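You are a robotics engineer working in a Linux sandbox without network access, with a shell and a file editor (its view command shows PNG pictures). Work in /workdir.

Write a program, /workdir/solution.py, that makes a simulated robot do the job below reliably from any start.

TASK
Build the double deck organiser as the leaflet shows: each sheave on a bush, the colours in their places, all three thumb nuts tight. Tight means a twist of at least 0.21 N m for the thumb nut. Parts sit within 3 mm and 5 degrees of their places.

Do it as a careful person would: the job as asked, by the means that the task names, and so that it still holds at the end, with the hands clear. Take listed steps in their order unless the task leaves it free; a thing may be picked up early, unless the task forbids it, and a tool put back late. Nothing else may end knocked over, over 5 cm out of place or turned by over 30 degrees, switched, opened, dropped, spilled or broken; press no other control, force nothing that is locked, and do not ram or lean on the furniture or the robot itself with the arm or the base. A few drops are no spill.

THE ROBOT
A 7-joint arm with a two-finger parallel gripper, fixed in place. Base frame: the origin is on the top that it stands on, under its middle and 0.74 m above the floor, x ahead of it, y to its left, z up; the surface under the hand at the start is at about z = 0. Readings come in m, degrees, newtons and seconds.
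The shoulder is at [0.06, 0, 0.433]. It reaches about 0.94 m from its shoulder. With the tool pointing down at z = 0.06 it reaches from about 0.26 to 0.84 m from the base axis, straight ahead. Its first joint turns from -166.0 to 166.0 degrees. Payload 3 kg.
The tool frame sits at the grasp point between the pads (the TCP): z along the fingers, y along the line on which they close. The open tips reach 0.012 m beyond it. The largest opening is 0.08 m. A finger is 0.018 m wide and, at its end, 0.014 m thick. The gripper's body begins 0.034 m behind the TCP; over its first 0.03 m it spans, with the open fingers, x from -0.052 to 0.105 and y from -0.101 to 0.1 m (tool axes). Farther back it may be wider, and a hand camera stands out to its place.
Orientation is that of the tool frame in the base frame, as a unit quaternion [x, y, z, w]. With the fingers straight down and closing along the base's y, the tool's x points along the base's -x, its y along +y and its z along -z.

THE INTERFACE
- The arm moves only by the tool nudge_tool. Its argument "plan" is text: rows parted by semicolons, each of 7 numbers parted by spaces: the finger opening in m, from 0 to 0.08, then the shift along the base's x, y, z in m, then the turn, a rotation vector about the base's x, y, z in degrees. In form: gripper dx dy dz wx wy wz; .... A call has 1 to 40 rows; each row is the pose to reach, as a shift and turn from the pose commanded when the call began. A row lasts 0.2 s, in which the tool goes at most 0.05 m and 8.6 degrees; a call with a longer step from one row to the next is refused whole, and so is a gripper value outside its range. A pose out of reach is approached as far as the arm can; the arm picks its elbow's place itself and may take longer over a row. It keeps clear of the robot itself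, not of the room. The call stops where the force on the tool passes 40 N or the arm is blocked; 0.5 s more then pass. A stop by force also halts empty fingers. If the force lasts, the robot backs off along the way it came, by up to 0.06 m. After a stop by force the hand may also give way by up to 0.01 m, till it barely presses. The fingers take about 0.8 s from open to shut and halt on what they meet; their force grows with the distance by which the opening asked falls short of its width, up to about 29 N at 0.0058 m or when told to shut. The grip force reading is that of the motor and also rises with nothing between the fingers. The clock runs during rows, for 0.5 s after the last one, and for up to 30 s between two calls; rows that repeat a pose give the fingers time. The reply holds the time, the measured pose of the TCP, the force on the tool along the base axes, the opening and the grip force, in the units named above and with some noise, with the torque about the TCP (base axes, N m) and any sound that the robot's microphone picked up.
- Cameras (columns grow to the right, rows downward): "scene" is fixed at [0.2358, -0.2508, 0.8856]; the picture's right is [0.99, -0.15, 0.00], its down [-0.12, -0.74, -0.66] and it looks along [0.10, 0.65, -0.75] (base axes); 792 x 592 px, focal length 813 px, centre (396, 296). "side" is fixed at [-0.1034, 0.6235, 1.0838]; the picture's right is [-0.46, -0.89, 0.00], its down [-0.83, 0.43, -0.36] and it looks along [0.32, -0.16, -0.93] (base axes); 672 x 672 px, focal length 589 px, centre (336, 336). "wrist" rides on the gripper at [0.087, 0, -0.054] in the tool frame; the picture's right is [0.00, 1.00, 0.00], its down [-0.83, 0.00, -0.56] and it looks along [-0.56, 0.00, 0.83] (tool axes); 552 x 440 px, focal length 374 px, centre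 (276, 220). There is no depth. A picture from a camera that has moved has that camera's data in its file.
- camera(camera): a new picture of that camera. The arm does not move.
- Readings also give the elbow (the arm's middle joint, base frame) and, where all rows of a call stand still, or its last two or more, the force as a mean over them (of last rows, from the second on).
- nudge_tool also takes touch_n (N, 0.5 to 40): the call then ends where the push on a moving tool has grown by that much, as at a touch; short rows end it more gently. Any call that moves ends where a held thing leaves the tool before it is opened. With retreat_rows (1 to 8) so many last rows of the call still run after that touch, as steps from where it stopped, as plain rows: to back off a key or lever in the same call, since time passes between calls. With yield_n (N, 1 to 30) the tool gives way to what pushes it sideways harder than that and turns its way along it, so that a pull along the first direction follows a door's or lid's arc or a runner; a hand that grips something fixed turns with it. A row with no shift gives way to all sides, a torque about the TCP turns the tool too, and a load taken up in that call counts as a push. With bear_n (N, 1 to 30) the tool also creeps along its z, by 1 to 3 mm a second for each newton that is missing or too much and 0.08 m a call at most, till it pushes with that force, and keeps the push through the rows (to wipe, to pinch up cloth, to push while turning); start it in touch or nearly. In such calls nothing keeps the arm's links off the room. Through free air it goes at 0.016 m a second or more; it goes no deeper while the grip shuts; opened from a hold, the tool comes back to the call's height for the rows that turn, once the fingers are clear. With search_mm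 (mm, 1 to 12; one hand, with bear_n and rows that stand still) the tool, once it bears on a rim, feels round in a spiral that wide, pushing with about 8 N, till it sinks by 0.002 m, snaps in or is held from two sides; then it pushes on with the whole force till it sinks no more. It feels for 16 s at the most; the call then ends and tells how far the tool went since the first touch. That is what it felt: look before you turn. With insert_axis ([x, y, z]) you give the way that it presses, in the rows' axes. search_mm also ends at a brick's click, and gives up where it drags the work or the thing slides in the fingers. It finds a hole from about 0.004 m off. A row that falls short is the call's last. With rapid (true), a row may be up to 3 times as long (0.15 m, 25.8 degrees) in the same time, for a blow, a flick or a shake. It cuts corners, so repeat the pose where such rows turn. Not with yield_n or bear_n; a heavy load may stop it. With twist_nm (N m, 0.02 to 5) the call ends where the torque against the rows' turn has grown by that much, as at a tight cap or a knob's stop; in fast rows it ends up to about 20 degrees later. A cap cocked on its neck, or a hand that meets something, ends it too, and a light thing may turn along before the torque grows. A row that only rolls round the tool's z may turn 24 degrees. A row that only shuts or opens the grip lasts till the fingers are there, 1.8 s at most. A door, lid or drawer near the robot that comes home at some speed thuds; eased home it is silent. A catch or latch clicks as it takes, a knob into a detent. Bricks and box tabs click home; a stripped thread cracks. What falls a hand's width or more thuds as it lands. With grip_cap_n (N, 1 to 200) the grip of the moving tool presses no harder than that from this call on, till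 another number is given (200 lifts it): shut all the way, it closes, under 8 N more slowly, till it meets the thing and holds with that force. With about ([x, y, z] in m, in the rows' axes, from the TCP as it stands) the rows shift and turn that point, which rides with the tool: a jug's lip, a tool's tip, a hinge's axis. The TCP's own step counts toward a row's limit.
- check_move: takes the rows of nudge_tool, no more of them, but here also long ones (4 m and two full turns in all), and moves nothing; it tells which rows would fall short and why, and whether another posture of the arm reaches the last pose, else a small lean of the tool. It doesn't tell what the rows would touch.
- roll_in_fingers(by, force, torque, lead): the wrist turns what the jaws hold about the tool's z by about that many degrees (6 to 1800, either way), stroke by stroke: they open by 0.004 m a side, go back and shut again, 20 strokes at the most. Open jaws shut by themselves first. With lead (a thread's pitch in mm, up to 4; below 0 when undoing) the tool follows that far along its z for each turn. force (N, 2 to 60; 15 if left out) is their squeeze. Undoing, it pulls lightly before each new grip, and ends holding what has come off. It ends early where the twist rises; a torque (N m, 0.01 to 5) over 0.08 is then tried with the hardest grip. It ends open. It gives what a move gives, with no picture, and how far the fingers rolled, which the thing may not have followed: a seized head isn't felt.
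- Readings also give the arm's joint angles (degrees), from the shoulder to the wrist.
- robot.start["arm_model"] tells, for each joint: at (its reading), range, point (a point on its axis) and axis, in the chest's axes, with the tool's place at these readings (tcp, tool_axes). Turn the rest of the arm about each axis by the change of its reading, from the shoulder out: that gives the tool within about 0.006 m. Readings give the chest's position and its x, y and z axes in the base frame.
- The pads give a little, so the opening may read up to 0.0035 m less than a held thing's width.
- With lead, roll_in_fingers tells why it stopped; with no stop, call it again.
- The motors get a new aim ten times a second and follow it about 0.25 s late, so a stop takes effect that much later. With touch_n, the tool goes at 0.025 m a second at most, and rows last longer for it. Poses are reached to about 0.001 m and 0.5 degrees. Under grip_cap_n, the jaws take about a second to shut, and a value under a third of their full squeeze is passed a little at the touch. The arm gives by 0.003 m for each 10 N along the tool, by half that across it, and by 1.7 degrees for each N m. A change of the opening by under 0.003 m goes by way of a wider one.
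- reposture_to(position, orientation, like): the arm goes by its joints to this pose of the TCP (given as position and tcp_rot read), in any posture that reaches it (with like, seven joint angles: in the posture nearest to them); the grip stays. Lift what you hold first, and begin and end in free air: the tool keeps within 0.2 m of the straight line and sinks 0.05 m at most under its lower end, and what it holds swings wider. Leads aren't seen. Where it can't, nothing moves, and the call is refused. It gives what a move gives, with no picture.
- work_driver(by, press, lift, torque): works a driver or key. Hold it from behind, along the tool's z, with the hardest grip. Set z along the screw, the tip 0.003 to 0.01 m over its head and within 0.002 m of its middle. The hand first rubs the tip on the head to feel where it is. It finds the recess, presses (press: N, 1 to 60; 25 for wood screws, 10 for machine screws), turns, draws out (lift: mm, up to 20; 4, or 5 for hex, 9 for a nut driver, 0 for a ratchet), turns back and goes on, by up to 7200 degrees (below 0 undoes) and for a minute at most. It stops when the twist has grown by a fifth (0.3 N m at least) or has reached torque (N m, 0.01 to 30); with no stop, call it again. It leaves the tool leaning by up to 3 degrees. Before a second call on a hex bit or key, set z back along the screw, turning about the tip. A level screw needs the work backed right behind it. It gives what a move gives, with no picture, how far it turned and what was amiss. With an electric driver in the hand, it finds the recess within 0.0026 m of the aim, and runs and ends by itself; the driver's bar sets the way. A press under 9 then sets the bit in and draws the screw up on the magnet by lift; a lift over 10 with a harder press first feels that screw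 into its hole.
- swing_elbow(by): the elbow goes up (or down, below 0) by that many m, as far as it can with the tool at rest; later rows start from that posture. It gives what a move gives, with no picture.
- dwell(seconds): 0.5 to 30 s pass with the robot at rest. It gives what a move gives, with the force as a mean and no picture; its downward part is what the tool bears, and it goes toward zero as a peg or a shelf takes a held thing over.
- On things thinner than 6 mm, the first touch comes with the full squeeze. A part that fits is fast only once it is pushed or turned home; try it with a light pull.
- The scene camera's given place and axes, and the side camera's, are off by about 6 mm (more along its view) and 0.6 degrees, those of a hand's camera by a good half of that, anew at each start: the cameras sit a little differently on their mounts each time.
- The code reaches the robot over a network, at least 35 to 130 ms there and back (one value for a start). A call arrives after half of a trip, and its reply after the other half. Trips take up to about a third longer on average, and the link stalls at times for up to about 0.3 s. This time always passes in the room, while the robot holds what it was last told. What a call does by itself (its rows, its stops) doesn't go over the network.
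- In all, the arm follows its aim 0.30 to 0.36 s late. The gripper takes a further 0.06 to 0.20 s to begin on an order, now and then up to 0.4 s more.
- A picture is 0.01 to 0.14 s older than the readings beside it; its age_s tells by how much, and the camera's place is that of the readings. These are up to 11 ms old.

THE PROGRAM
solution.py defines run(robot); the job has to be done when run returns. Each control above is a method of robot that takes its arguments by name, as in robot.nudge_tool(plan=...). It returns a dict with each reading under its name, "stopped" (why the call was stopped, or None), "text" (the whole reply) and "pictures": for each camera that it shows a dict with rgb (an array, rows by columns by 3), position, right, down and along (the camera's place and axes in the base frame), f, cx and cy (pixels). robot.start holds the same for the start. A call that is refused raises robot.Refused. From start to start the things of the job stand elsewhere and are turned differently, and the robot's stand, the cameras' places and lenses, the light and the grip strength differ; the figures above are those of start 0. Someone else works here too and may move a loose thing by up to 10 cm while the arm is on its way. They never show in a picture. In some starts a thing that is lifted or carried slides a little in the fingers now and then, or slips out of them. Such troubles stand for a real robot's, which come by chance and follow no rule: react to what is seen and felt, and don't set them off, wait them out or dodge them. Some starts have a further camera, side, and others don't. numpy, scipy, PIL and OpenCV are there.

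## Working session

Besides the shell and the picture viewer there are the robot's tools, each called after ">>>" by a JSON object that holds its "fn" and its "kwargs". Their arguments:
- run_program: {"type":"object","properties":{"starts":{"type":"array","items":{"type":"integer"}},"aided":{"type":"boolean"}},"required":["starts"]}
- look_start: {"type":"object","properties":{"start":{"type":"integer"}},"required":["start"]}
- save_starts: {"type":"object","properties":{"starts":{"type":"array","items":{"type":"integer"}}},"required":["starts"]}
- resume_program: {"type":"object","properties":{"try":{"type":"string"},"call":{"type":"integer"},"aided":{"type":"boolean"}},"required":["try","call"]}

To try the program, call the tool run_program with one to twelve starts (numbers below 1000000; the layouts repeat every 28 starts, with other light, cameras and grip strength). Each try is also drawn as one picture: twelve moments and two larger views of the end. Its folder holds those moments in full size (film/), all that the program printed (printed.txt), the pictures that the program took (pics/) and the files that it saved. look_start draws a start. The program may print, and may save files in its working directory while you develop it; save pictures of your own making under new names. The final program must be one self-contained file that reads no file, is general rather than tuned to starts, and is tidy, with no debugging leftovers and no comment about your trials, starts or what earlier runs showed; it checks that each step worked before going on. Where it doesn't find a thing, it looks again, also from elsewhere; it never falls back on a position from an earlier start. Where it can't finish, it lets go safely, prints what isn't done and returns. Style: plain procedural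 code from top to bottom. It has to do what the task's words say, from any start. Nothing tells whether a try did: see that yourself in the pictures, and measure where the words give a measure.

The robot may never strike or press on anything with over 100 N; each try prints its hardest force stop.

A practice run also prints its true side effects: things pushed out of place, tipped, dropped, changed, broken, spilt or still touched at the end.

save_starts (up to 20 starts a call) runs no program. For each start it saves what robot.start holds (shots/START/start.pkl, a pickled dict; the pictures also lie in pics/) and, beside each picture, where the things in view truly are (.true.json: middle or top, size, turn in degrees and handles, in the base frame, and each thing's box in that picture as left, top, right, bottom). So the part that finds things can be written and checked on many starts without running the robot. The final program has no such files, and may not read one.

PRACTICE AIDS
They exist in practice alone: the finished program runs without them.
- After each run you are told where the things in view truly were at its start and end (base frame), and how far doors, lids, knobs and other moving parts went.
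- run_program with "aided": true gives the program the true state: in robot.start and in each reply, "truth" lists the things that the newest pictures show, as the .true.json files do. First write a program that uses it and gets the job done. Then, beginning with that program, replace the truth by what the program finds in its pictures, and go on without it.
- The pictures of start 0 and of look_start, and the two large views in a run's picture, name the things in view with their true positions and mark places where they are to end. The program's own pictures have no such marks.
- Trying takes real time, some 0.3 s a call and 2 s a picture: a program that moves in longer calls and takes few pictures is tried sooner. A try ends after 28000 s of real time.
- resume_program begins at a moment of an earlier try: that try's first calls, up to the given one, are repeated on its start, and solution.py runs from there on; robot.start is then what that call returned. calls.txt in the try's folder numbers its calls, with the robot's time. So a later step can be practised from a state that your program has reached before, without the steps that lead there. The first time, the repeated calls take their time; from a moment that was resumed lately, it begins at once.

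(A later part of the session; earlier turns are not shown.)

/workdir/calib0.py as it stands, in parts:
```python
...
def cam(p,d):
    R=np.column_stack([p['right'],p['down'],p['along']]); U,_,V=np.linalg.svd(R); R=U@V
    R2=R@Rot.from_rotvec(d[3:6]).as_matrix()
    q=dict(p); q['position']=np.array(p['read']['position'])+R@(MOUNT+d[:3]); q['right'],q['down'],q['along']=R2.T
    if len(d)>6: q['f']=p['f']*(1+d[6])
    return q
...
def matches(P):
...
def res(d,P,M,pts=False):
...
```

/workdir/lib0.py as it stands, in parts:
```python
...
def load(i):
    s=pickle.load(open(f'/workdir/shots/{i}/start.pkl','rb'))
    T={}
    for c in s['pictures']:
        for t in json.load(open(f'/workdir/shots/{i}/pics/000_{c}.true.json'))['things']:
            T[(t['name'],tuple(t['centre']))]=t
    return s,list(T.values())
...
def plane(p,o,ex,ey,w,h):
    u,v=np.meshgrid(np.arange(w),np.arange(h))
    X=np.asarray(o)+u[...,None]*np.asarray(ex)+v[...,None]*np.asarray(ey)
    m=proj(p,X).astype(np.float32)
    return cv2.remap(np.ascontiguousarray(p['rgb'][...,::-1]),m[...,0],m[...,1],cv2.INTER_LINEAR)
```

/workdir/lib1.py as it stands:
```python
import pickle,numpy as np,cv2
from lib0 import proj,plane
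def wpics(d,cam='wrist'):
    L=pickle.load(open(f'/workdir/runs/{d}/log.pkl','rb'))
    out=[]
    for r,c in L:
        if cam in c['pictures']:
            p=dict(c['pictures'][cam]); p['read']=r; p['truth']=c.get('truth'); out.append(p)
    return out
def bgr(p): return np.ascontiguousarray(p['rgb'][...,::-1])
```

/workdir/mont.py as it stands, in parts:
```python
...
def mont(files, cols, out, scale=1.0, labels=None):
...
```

View /workdir/v/a.png

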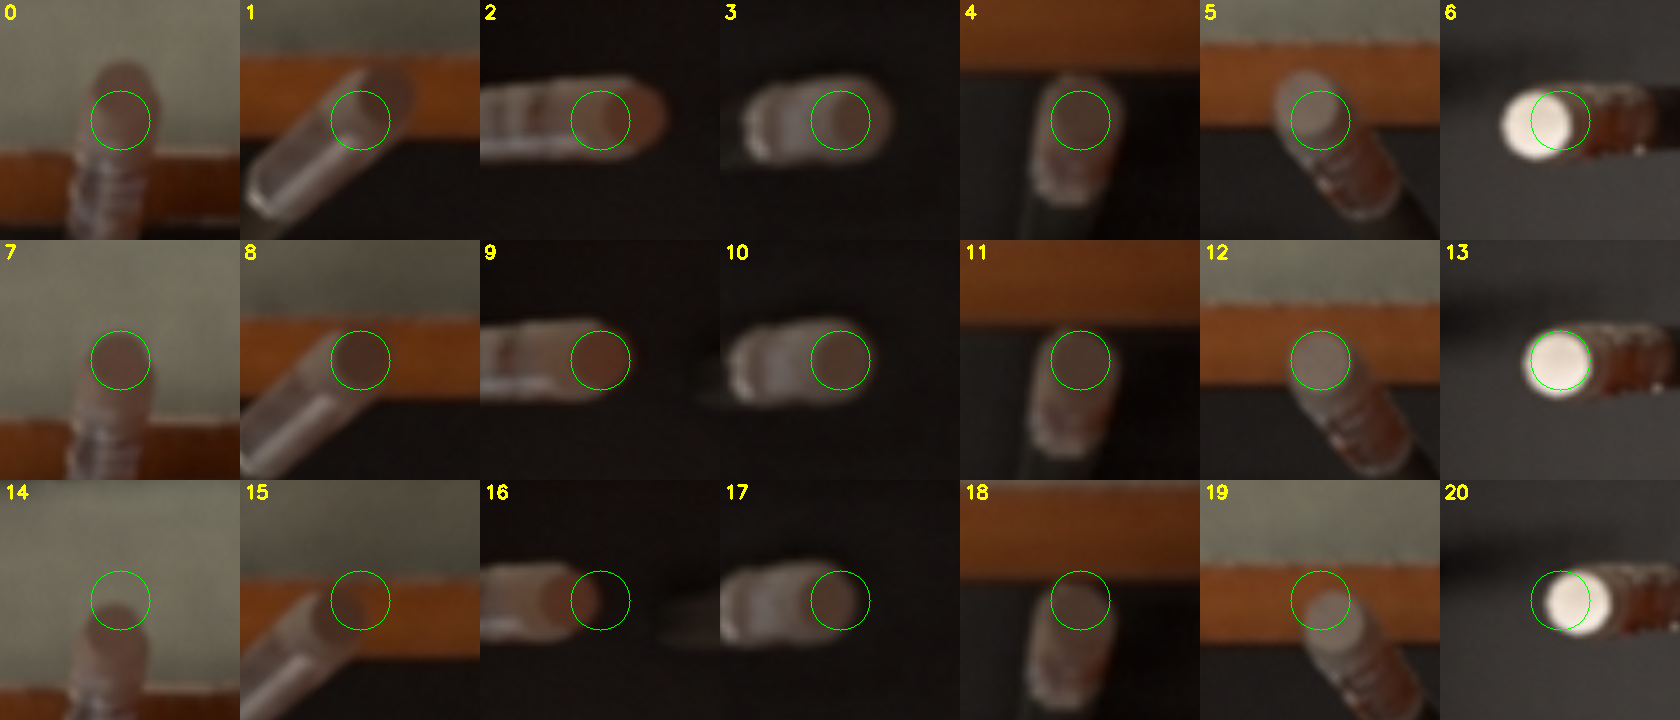

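```bash
cd /workdir
cat > solution.py <<'E'
import numpy as np, time, pickle
from scipy.spatial.transform import Rotation as Rot
def run(robot):
    st={'r':robot.start}
    T=robot.start['truth']
    m=[t for t in T if t['name']=='middle plate'][0]; c=[t for t in T if t['name']=='cover plate'][0]
    f=np.array(c['centre'])-m['centre']; f/=np.linalg.norm(f); l=np.array([-f[1],f[0],0]); o=np.array(c['centre']); o[2]=0
    y0=np.degrees(np.arctan2(f[1],f[0]))
    def down(yaw,tilt=0): return Rot.from_euler('z',yaw+y0,degrees=True)*Rot.from_euler('y',tilt,degrees=True)*Rot.from_quat([0,1,0,0])
    def go(p,R,g=0.08,step=0.04,hold=1,**k):
        p=o+f*p[0]+l*p[1]+[0,0,p[2]]
        r=st['r']; d=np.array(p)-r['position']; w=(R*Rot.from_quat(r['tcp_rot']).inv()).as_rotvec(degrees=True)
        n=int(max(1,np.ceil(np.linalg.norm(d)/step),np.ceil(np.linalg.norm(w)/8)))
        rows=[f"{g} "+" ".join(f"{v:.5f}" for v in np.r_[d,w]*min(1,(i+1)/n)) for i in range(n+hold)]
        r=st['r']=robot.nudge_tool(plan=";".join(rows),**k)
    log=[]
    def pic(c='wrist'):
        r=robot.camera(camera=c); log.append((st['r'],r))
    go([-0.05,0,0.3],down(0))
    for yaw in (0,45,90,180):
        go([-0.05,0,0.10],down(yaw)); pic('scene'); pic('side')
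    pickle.dump(log,open('log.pkl','wb'))
E
```

```text
(no output)
```

>>> {"fn": "run_program", "kwargs": {"starts": [0,3], "aided": true}}

```text
start 0: the program ran to its end; ended at 13 s after 13 calls; force stops 0; side effects: none; picture: runs/008_start0/film.png
truly, at the start (base frame, m): axle bush middle [0.061, 0.574, 0.008], turned 21.0 degrees; red sheave middle [0.236, 0.342, 0.007], turned -104.0 degrees; axle bush middle [0.335, 0.692, 0.008], turned -141.0 degrees; white sheave middle [0.529, 0.153, 0.007], turned 35.0 degrees; axle bush middle [0.436, 0.439, 0.008], turned 156.0 degrees; green sheave middle [0.065, 0.437, 0.007], turned 167.0 degrees; middle plate middle [0.19, 0.501, 0.017], turned -90.0 degrees; axle bush middle [0.39, 0.678, 0.008], turned 3.0 degrees; yellow sheave middle [0.226, 0.195, 0.007], turned -13.0 degrees; axle bush middle [0.205, 0.664, 0.008], turned 20.0 degrees; blue sheave middle [0.337, 0.225, 0.007], turned 124.0 degrees; axle bush middle [0.396, 0.627, 0.008], turned -69.0 degrees; black sheave middle [0.14, 0.304, 0.007], turned -123.0 degrees; cover plate middle [0.264, 0.5, 0.017], turned -90.0 degrees; thumb nut middle [0.284, 0.668, 0.008], turned 70.0 degrees; thumb nut middle [0.413, 0.251, 0.008], turned -103.0 degrees
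truly, at the end (base frame, m): axle bush middle [0.061, 0.574, 0.008], turned 21.0 degrees; red sheave middle [0.236, 0.342, 0.007], turned -104.0 degrees; axle bush middle [0.335, 0.692, 0.008], turned -141.0 degrees; white sheave middle [0.529, 0.153, 0.007], turned 35.0 degrees; axle bush middle [0.436, 0.439, 0.008], turned 156.0 degrees; green sheave middle [0.065, 0.437, 0.007], turned 167.0 degrees; middle plate middle [0.19, 0.501, 0.017], turned -90.0 degrees; axle bush middle [0.39, 0.678, 0.008], turned 3.0 degrees; yellow sheave middle [0.226, 0.195, 0.007], turned -13.0 degrees; axle bush middle [0.205, 0.664, 0.008], turned 20.0 degrees; blue sheave middle [0.337, 0.225, 0.007], turned 124.0 degrees; axle bush middle [0.396, 0.627, 0.008], turned -69.0 degrees; black sheave middle [0.14, 0.304, 0.007], turned -123.0 degrees; cover plate middle [0.264, 0.5, 0.017], turned -90.0 degrees; thumb nut middle [0.284, 0.668, 0.008], turned 70.0 degrees; thumb nut middle [0.413, 0.251, 0.008], turned -103.0 degrees

start 3: the program ran to its end; ended at 13 s after 13 calls; force stops 0; side effects: none; picture: runs/008_start3/film.png
truly, at the start (base frame, m): axle bush middle [0.662, 0.295, 0.008], turned 115.0 degrees; red sheave middle [0.37, 0.004, 0.007], turned -155.0 degrees; axle bush middle [0.55, 0.307, 0.008], turned -52.0 degrees; white sheave middle [0.457, -0.139, 0.007], turned 38.0 degrees; axle bush middle [0.654, 0.166, 0.008], turned -13.0 degrees; green sheave middle [0.245, 0.146, 0.007], turned 156.0 degrees; middle plate middle [0.438, 0.16, 0.017], turned -126.0 degrees; axle bush middle [0.707, 0.264, 0.008], turned -168.0 degrees; yellow sheave middle [0.275, -0.029, 0.007], turned 11.0 degrees; axle bush middle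 [0.604, 0.302, 0.008], turned -26.0 degrees; blue sheave middle [0.361, -0.125, 0.007], turned -108.0 degrees; axle bush middle [0.728, 0.205, 0.008], turned 170.0 degrees; black sheave middle [0.29, 0.081, 0.007], turned -125.0 degrees; cover plate middle [0.498, 0.117, 0.017], turned -126.0 degrees; thumb nut middle [0.473, 0.424, 0.008], turned -49.0 degrees; thumb nut middle [0.435, 0.265, 0.008], turned 41.0 degrees
truly, at the end (base frame, m): axle bush middle [0.662, 0.295, 0.008], turned 115.0 degrees; red sheave middle [0.37, 0.004, 0.007], turned -155.0 degrees; axle bush middle [0.55, 0.307, 0.008], turned -52.0 degrees; white sheave middle [0.457, -0.139, 0.007], turned 38.0 degrees; axle bush middle [0.654, 0.166, 0.008], turned -13.0 degrees; green sheave middle [0.245, 0.146, 0.007], turned 156.0 degrees; middle plate middle [0.438, 0.16, 0.017], turned -126.0 degrees; axle bush middle [0.707, 0.264, 0.008], turned -168.0 degrees; yellow sheave middle [0.275, -0.029, 0.007], turned 11.0 degrees; axle bush middle [0.604, 0.302, 0.008], turned -26.0 degrees; blue sheave middle [0.361, -0.125, 0.007], turned -108.0 degrees; axle bush middle [0.728, 0.205, 0.008], turned 170.0 degrees; black sheave middle [0.29, 0.081, 0.007], turned -125.0 degrees; cover plate middle [0.498, 0.117, 0.017], turned -126.0 degrees; thumb nut middle [0.473, 0.424, 0.008], turned -49.0 degrees; thumb nut middle [0.435, 0.265, 0.008], turned 41.0 degrees
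```

```bash
cd /workdir; cat > t.py <<'E'
from calib0 import *; from mont import *
ims=[]
for d,c in [('008_start3','side'),('008_start0','scene')]:
  for p in wpics(d,c):
    R=Rot.from_quat(p['read']['tcp_rot']).as_matrix(); t=np.array(p['read']['position'])
    # plane through the tool axis, facing the camera as best as possible among tool axes
    v=R.T@(p['position']-t); k=0 if abs(v[1])>abs(v[0]) else 1
    r=0.0008
    im=plane(p,t-R[:,k]*0.16-R[:,2]*0.36,R[:,k]*r,R[:,2]*r,400,480); im=(255*(im/255)**0.7).astype(np.uint8)
    for x in range(0,401,25): cv2.line(im,(x,0),(x,480),(255,255,0) if x==200 else (120,120,0),1)
    for y in range(0,481,25): cv2.line(im,(0,y),(400,y),(255,255,0) if y==450 else (120,120,0),1)
    cv2.putText(im,'xy'[k]+str(np.round(v,2)),(40,20),0,0.5,(255,255,255),1); ims.append(im)
mont(ims,4,'v/a.png',1.1)
mont([bgr(p) for p in wpics('008_start3','side')]+[bgr(p) for p in wpics('008_start0','scene')],4,'v/b.png',0.6)
E
python3 t.py
```

```text
(no output)
```

View /workdir/v/a.png

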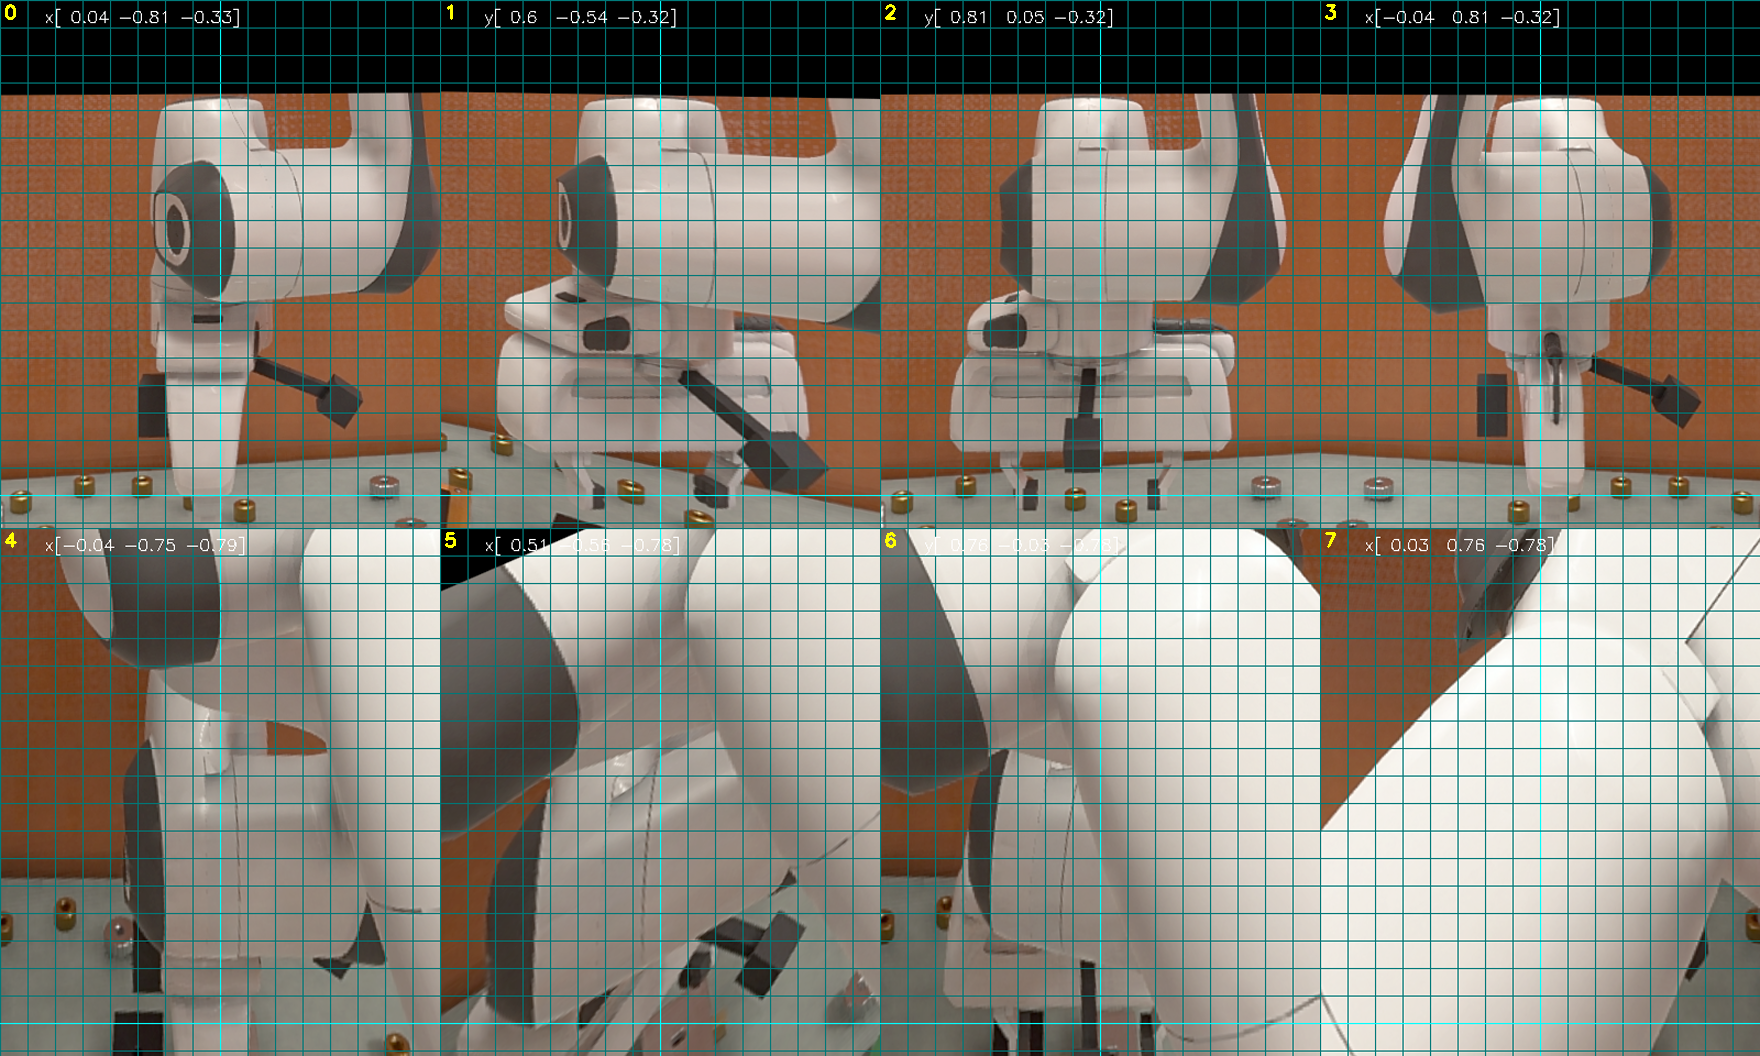

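```bash
cd /workdir; cat > t.py <<'E'
from calib0 import *; from mont import *; from lib0 import load
D=pickle.load(open('cal.pkl','rb'))
def grid(im,step):
    for x in range(0,im.shape[1],step): cv2.line(im,(x,0),(x,im.shape[0]),(255,255,0) if x==im.shape[1]//2 else (110,110,0),1)
    for y in range(0,im.shape[0],step): cv2.line(im,(0,y),(im.shape[1],y),(255,255,0) if y==im.shape[0]//2 else (110,110,0),1)
    return im
ims=[];lab=[]
for i,c in [(1,'scene'),(1,'side'),(13,'scene'),(14,'scene'),(15,'scene'),(5,'side'),(19,'scene'),(7,'scene')]:
    s,T=load(i); r=0.0015
    im=plane(s['pictures'][c],[0.3,0.3,0.1],[0,-r,0],[-r,0,0],400,400); ims.append(grid((255*(im/255)**0.7).astype(np.uint8),40)); lab.append(f'{i} {c}')
P=[cam(p,D[13]) for p in wpics('006_start13')]
for k in (1,2,3,4):
    im=plane(P[k],[0.3,0.3,0.1],[0,-r,0],[-r,0,0],400,400); ims.append(grid((255*(im/255)**0.7).astype(np.uint8),40)); lab.append(f'w{k}')
mont(ims,4,'v/a.png',1.1,lab)
# leaflet plane from SIFT points
for s in [0,1,3,7,13,19]:
    P0=wpics(f'006_start{s}'); M=matches(P0); r,X=res(D[s],P0,M,True); X=X[abs(r)<0.4]
    x=np.load(f'base{s}.npy'); a=np.round(x[2]/(np.pi/4))*np.pi/4; R=Rot.from_euler('z',a).as_matrix()
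    Y=(X-[x[0],x[1],0])@R
    if (-x[:2]@R[:2,1])>0: Y[:,:2]*=-1
    Y=Y[(Y[:,1]>0.06)&(Y[:,1]<0.4)&(Y[:,2]>0)&(Y[:,2]<0.35)&(abs(Y[:,0])<0.25)]
    f=least_squares(lambda q:Y[:,1]-q[0]-q[1]*Y[:,2]-q[2]*Y[:,0],[0.09,0.5,0],loss='cauchy',f_scale=0.002)
    ok=abs(f.fun)<0.002
    print(s,np.round(f.x,4),ok.sum(),np.round(Y[ok].min(0),3),np.round(Y[ok].max(0),3))
E
python3 t.py
```

```text
0 [ 0.0796  0.5878 -0.0008] 696 [-0.208  0.085  0.007] [0.148 0.194 0.195]
1 [ 0.0798  0.5755 -0.0715] 1167 [-0.186  0.07   0.002] [0.204 0.195 0.206]
3 [ 9.440e-02  5.757e-01 -2.000e-04] 746 [-0.207  0.1    0.007] [0.206 0.213 0.202]
7 [0.1002 0.577  0.0139] 521 [-0.225  0.103  0.005] [0.188 0.216 0.194]
13 [0.0809 0.5784 0.0014] 331 [-0.162  0.084  0.004] [0.211 0.197 0.203]
19 [ 0.0804  0.5794 -0.0009] 1068 [-0.169  0.085  0.009] [0.205 0.197 0.202]
```

View /workdir/v/a.png

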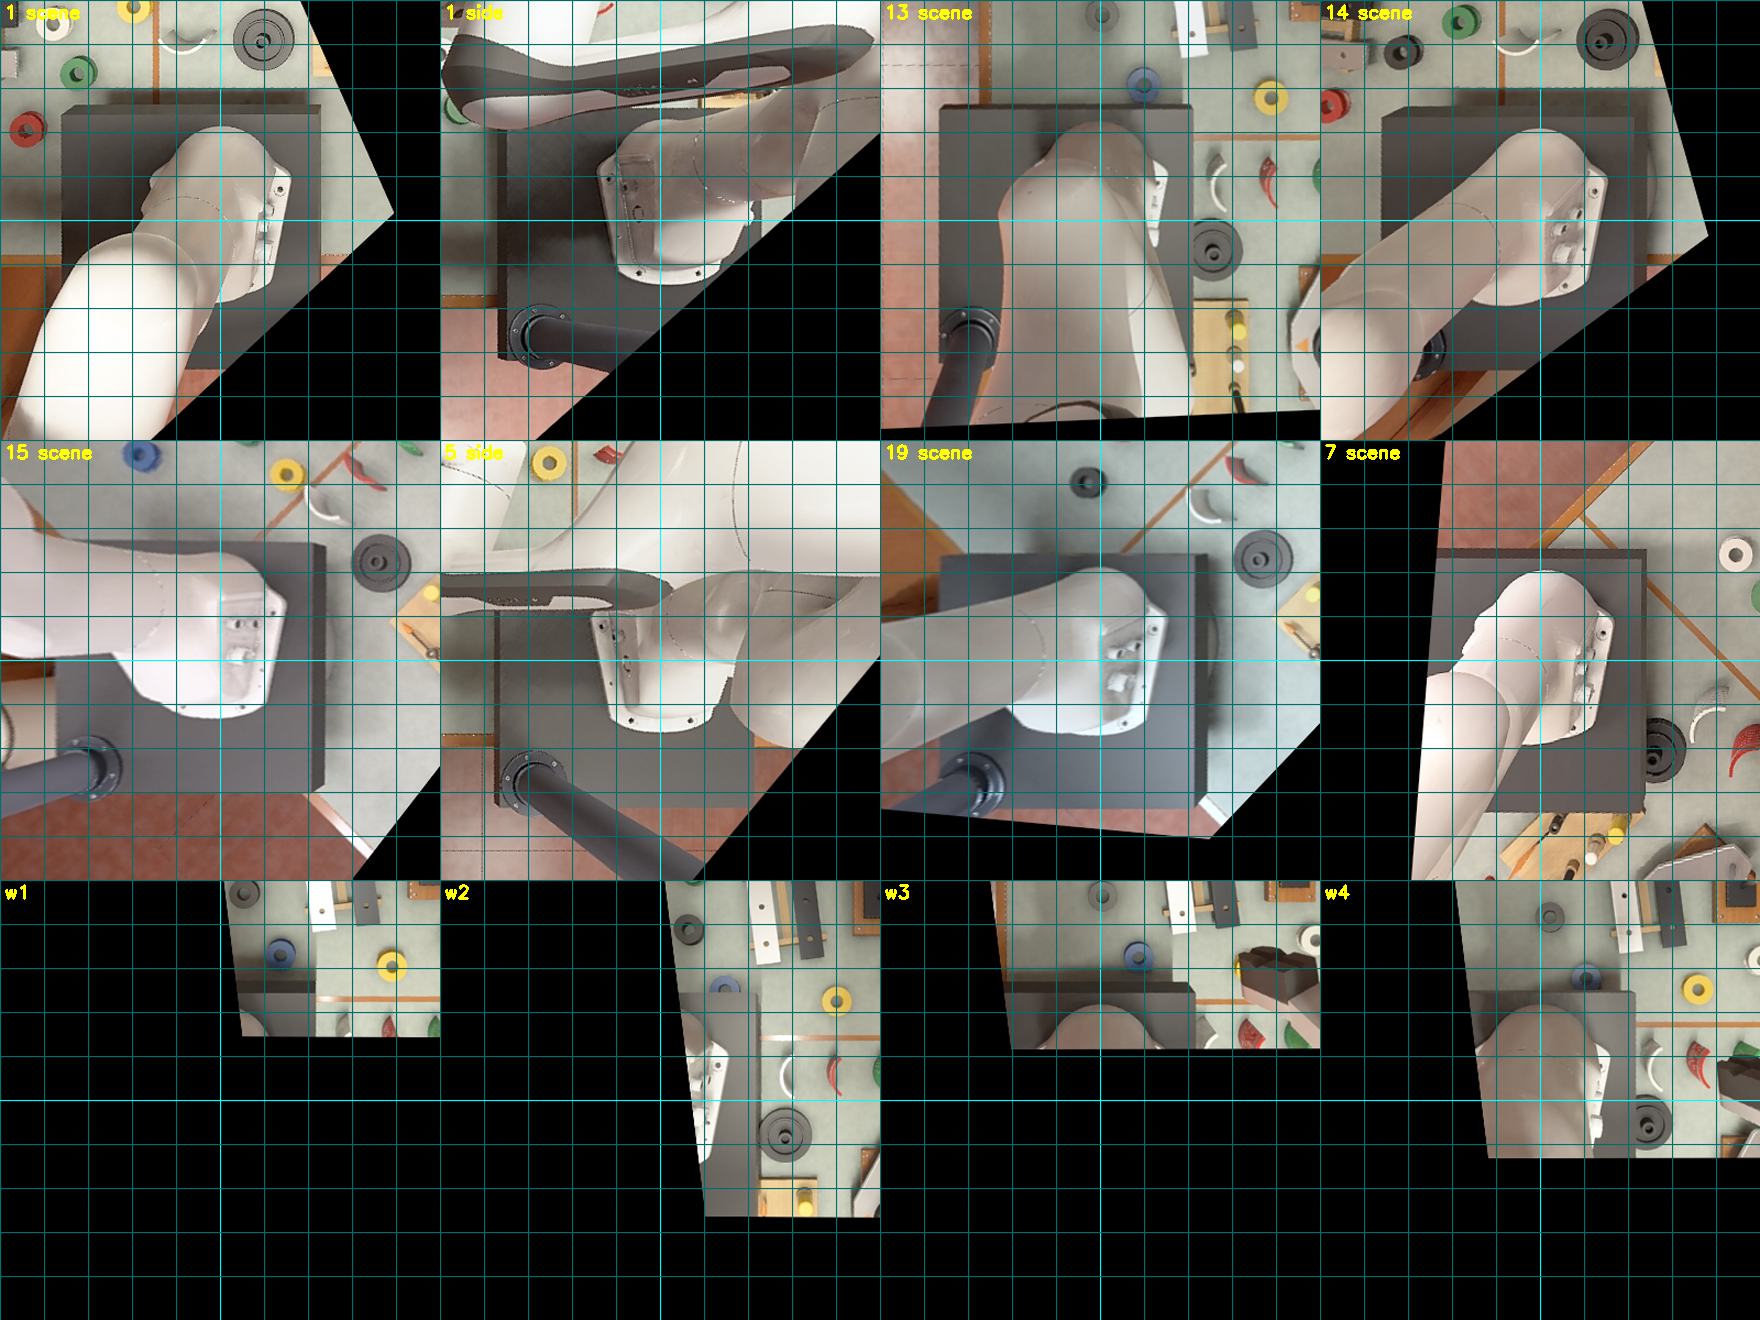

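```bash
cd /workdir; ls; cat lib0.py lib1.py calib0.py mont.py; cat solution.py
```

```text
base0.npy
base1.npy
base13.npy
base19.npy
base3.npy
base7.npy
cal.pkl
calib0.py
lib0.py
lib1.py
mont.py
pics
runs
shots
solution.py
start0
t.py
v
import pickle,json,numpy as np,cv2
def load(i):
    s=pickle.load(open(f'/workdir/shots/{i}/start.pkl','rb'))
    T={}
    for c in s['pictures']:
        for t in json.load(open(f'/workdir/shots/{i}/pics/000_{c}.true.json'))['things']:
            T[(t['name'],tuple(t['centre']))]=t
    return s,list(T.values())
def proj(p,X):
    d=np.asarray(X,float)-p['position']
    z=d@p['along']
    return np.stack([p['cx']+p['f']*(d@p['right'])/z,p['cy']+p['f']*(d@p['down'])/z],-1)
def plane(p,o,ex,ey,w,h):
    u,v=np.meshgrid(np.arange(w),np.arange(h))
    X=np.asarray(o)+u[...,None]*np.asarray(ex)+v[...,None]*np.asarray(ey)
    m=proj(p,X).astype(np.float32)
    return cv2.remap(np.ascontiguousarray(p['rgb'][...,::-1]),m[...,0],m[...,1],cv2.INTER_LINEAR)
import pickle,numpy as np,cv2
from lib0 import proj,plane
def wpics(d,cam='wrist'):
    L=pickle.load(open(f'/workdir/runs/{d}/log.pkl','rb'))
    out=[]
    for r,c in L:
        if cam in c['pictures']:
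            p=dict(c['pictures'][cam]); p['read']=r; p['truth']=c.get('truth'); out.append(p)
    return out
def bgr(p): return np.ascontiguousarray(p['rgb'][...,::-1])
from lib1 import *
from scipy.spatial.transform import Rotation as Rot
from scipy.optimize import least_squares
MOUNT=np.array([0,-0.0866*0.8262+0.0532*0.5634,0.0866*0.5634+0.0532*0.8262])*[1,1,-1]
def cam(p,d):
    R=np.column_stack([p['right'],p['down'],p['along']]); U,_,V=np.linalg.svd(R); R=U@V
    R2=R@Rot.from_rotvec(d[3:6]).as_matrix()
    q=dict(p); q['position']=np.array(p['read']['position'])+R@(MOUNT+d[:3]); q['right'],q['down'],q['along']=R2.T
    if len(d)>6: q['f']=p['f']*(1+d[6])
    return q
def rays(p,uv,k=0):
    a=(uv[:,0]-p['cx'])/p['f']; b=(uv[:,1]-p['cy'])/p['f']; s=1+k*(a*a+b*b)
    r=(a*s)[:,None]*p['right']+(b*s)[:,None]*p['down']+p['along']; return r/np.linalg.norm(r,axis=1)[:,None]
def matches(P):
    sift=cv2.SIFT_create(contrastThreshold=0.02,enable_precise_upscale=True)
    F=[]
    for p in P:
        g=cv2.cvtColor(p['rgb'],cv2.COLOR_RGB2GRAY); m=np.full(g.shape,255,np.uint8); m[320:,:150]=0; m[320:,400:]=0
        k,d=sift.detectAndCompute(g,m); F.append((np.array([x.pt for x in k]),d))
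    M=[]
    for i in range(len(P)):
        for j in range(i):
            mm=cv2.BFMatcher().knnMatch(F[i][1],F[j][1],k=2)
            mm=[a for a,b in mm if a.distance<0.7*b.distance]
            if len(mm)>8: M.append((i,j,F[i][0][[a.queryIdx for a in mm]],F[j][0][[a.trainIdx for a in mm]]))
    return M
def res(d,P,M,pts=False):
    C=[cam(p,d) for p in P]; out=[];X=[]
    k=d[7] if len(d)>7 else 0
    for i,j,a,b in M:
        ra,rb=rays(C[i],a,k),rays(C[j],b,k); t=C[j]['position']-C[i]['position']
        n=np.cross(ra,rb); nn=np.linalg.norm(n,axis=1)+1e-9
        sa=(np.cross(t,rb)*n).sum(1)/nn**2; sb=(np.cross(t,ra)*n).sum(1)/nn**2
        out.append((n@t)/nn/np.hypot(sa,sb)*374); X.append(C[i]['position']+ra*sa[:,None])
    return (np.concatenate(out),np.concatenate(X)) if pts else np.concatenate(out)
def calib(P,n=6):
    M=matches(P)
    d=np.zeros(n)
    for s in (3,1,0.3):
        d=least_squares(res,d,args=(P,M),loss='cauchy',f_scale=s,x_scale=0.001).x
    return d,M
if __name__=='__main__':
    out={}
    for s in [0,1,3,7,13,19]:
        P=wpics(f'006_start{s}')
        for n in (6,8):
            d,M=calib(P,n); r,X=res(d,P,M,True); ok=abs(r)<1
            z=X[ok,2]; z=z[abs(z)<0.004]
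            print(s,len(r),ok.sum(),np.round(np.median(abs(r[ok])),3),np.round(d[:3]*1000,2),np.round(np.degrees(d[3:6]),3),np.round(d[6:],4),len(z),np.round(np.median(z)*1000,2))
            if n==6: out[s]=d
    pickle.dump(out,open('cal.pkl','wb'))
import cv2, numpy as np, sys
def mont(files, cols, out, scale=1.0, labels=None):
    ims=[cv2.imread(f) if isinstance(f,str) else f for f in files]
    ims=[cv2.resize(i,None,fx=scale,fy=scale,interpolation=cv2.INTER_AREA if scale<1 else cv2.INTER_CUBIC) for i in ims]
    h=max(i.shape[0] for i in ims); w=max(i.shape[1] for i in ims)
    rows=(len(ims)+cols-1)//cols
    M=np.zeros((rows*h,cols*w,3),np.uint8)
    for k,i in enumerate(ims):
        i=i.copy()
        cv2.putText(i,str(labels[k] if labels else k),(4,18),0,0.6,(0,255,255),2)
        M[k//cols*h:k//cols*h+i.shape[0],k%cols*w:k%cols*w+i.shape[1]]=i
    cv2.imwrite(out,M)
import numpy as np, time, pickle
from scipy.spatial.transform import Rotation as Rot
def run(robot):
    st={'r':robot.start}
    T=robot.start['truth']
    m=[t for t in T if t['name']=='middle plate'][0]; c=[t for t in T if t['name']=='cover plate'][0]
    f=np.array(c['centre'])-m['centre']; f/=np.linalg.norm(f); l=np.array([-f[1],f[0],0]); o=np.array(c['centre']); o[2]=0
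    y0=np.degrees(np.arctan2(f[1],f[0]))
    def down(yaw,tilt=0): return Rot.from_euler('z',yaw+y0,degrees=True)*Rot.from_euler('y',tilt,degrees=True)*Rot.from_quat([0,1,0,0])
    def go(p,R,g=0.08,step=0.04,hold=1,**k):
        p=o+f*p[0]+l*p[1]+[0,0,p[2]]
        r=st['r']; d=np.array(p)-r['position']; w=(R*Rot.from_quat(r['tcp_rot']).inv()).as_rotvec(degrees=True)
        n=int(max(1,np.ceil(np.linalg.norm(d)/step),np.ceil(np.linalg.norm(w)/8)))
        rows=[f"{g} "+" ".join(f"{v:.5f}" for v in np.r_[d,w]*min(1,(i+1)/n)) for i in range(n+hold)]
        r=st['r']=robot.nudge_tool(plan=";".join(rows),**k)
    log=[]
    def pic(c='wrist'):
        r=robot.camera(camera=c); log.append((st['r'],r))
    go([-0.05,0,0.3],down(0))
    for yaw in (0,45,90,180):
        go([-0.05,0,0.10],down(yaw)); pic('scene'); pic('side')
    pickle.dump(log,open('log.pkl','wb'))
```

View /workdir/start0/pics/000_scene.png

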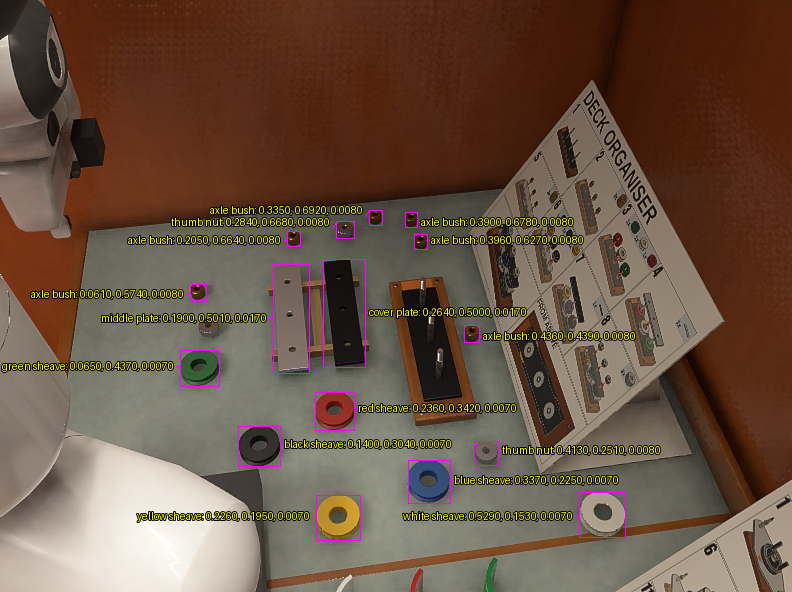

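View /workdir/start0/pics/000_side.png

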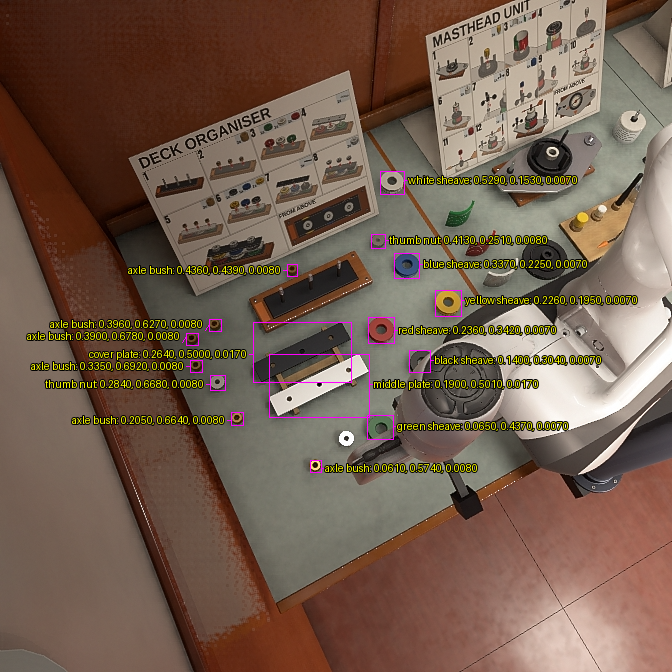

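```bash
cd /workdir; cat > t.py <<'E'
from lib0 import *
from mont import mont
s,_=load(0)
im=np.ascontiguousarray(s['pictures']['side']['rgb'][...,::-1])
src=np.float32([[128,157],[349,71],[378,214],[193,296]]); W,H=420,297
Hm=cv2.getPerspectiveTransform(src,np.float32([[0,0],[W,0],[W,H],[0,H]]))
T=cv2.warpPerspective(im,Hm,(W,H),flags=cv2.INTER_CUBIC)
sift=cv2.AffineFeature_create(cv2.SIFT_create(),3)
k0,d0=sift.detectAndCompute(cv2.cvtColor(T,6),None)
s2=cv2.SIFT_create()
out=[];lab=[]
for i in range(28):
    s,_=load(i); best=None
    for c,p in s['pictures'].items():
        im=np.ascontiguousarray(p['rgb'][...,::-1])
        k,d=s2.detectAndCompute(cv2.cvtColor(im,6),None)
        if d is None or len(k)<10: continue
        mm=[a for a,b in cv2.BFMatcher().knnMatch(d,d0,k=2) if a.distance<0.9*b.distance and a.distance<250]
        if len(mm)<8: continue
        Hh,m=cv2.findHomography(np.float32([k[a.queryIdx].pt for a in mm]),np.float32([k0[a.trainIdx].pt for a in mm]),cv2.RANSAC,3)
        if Hh is None: continue
        n=len({tuple(np.round(k0[a.trainIdx].pt,-1)) for a,o in zip(mm,m) if o})
        if best is None or n>best[0]: best=(n,c,cv2.warpPerspective(im,Hh,(W,H),flags=cv2.INTER_CUBIC))
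    out.append(best[2][30:210]); lab.append(f'{i} {best[1]} {best[0]}')
mont(out,4,'v/a.png',1.0,lab)
E
python t.py
```

```text
(no output)
```

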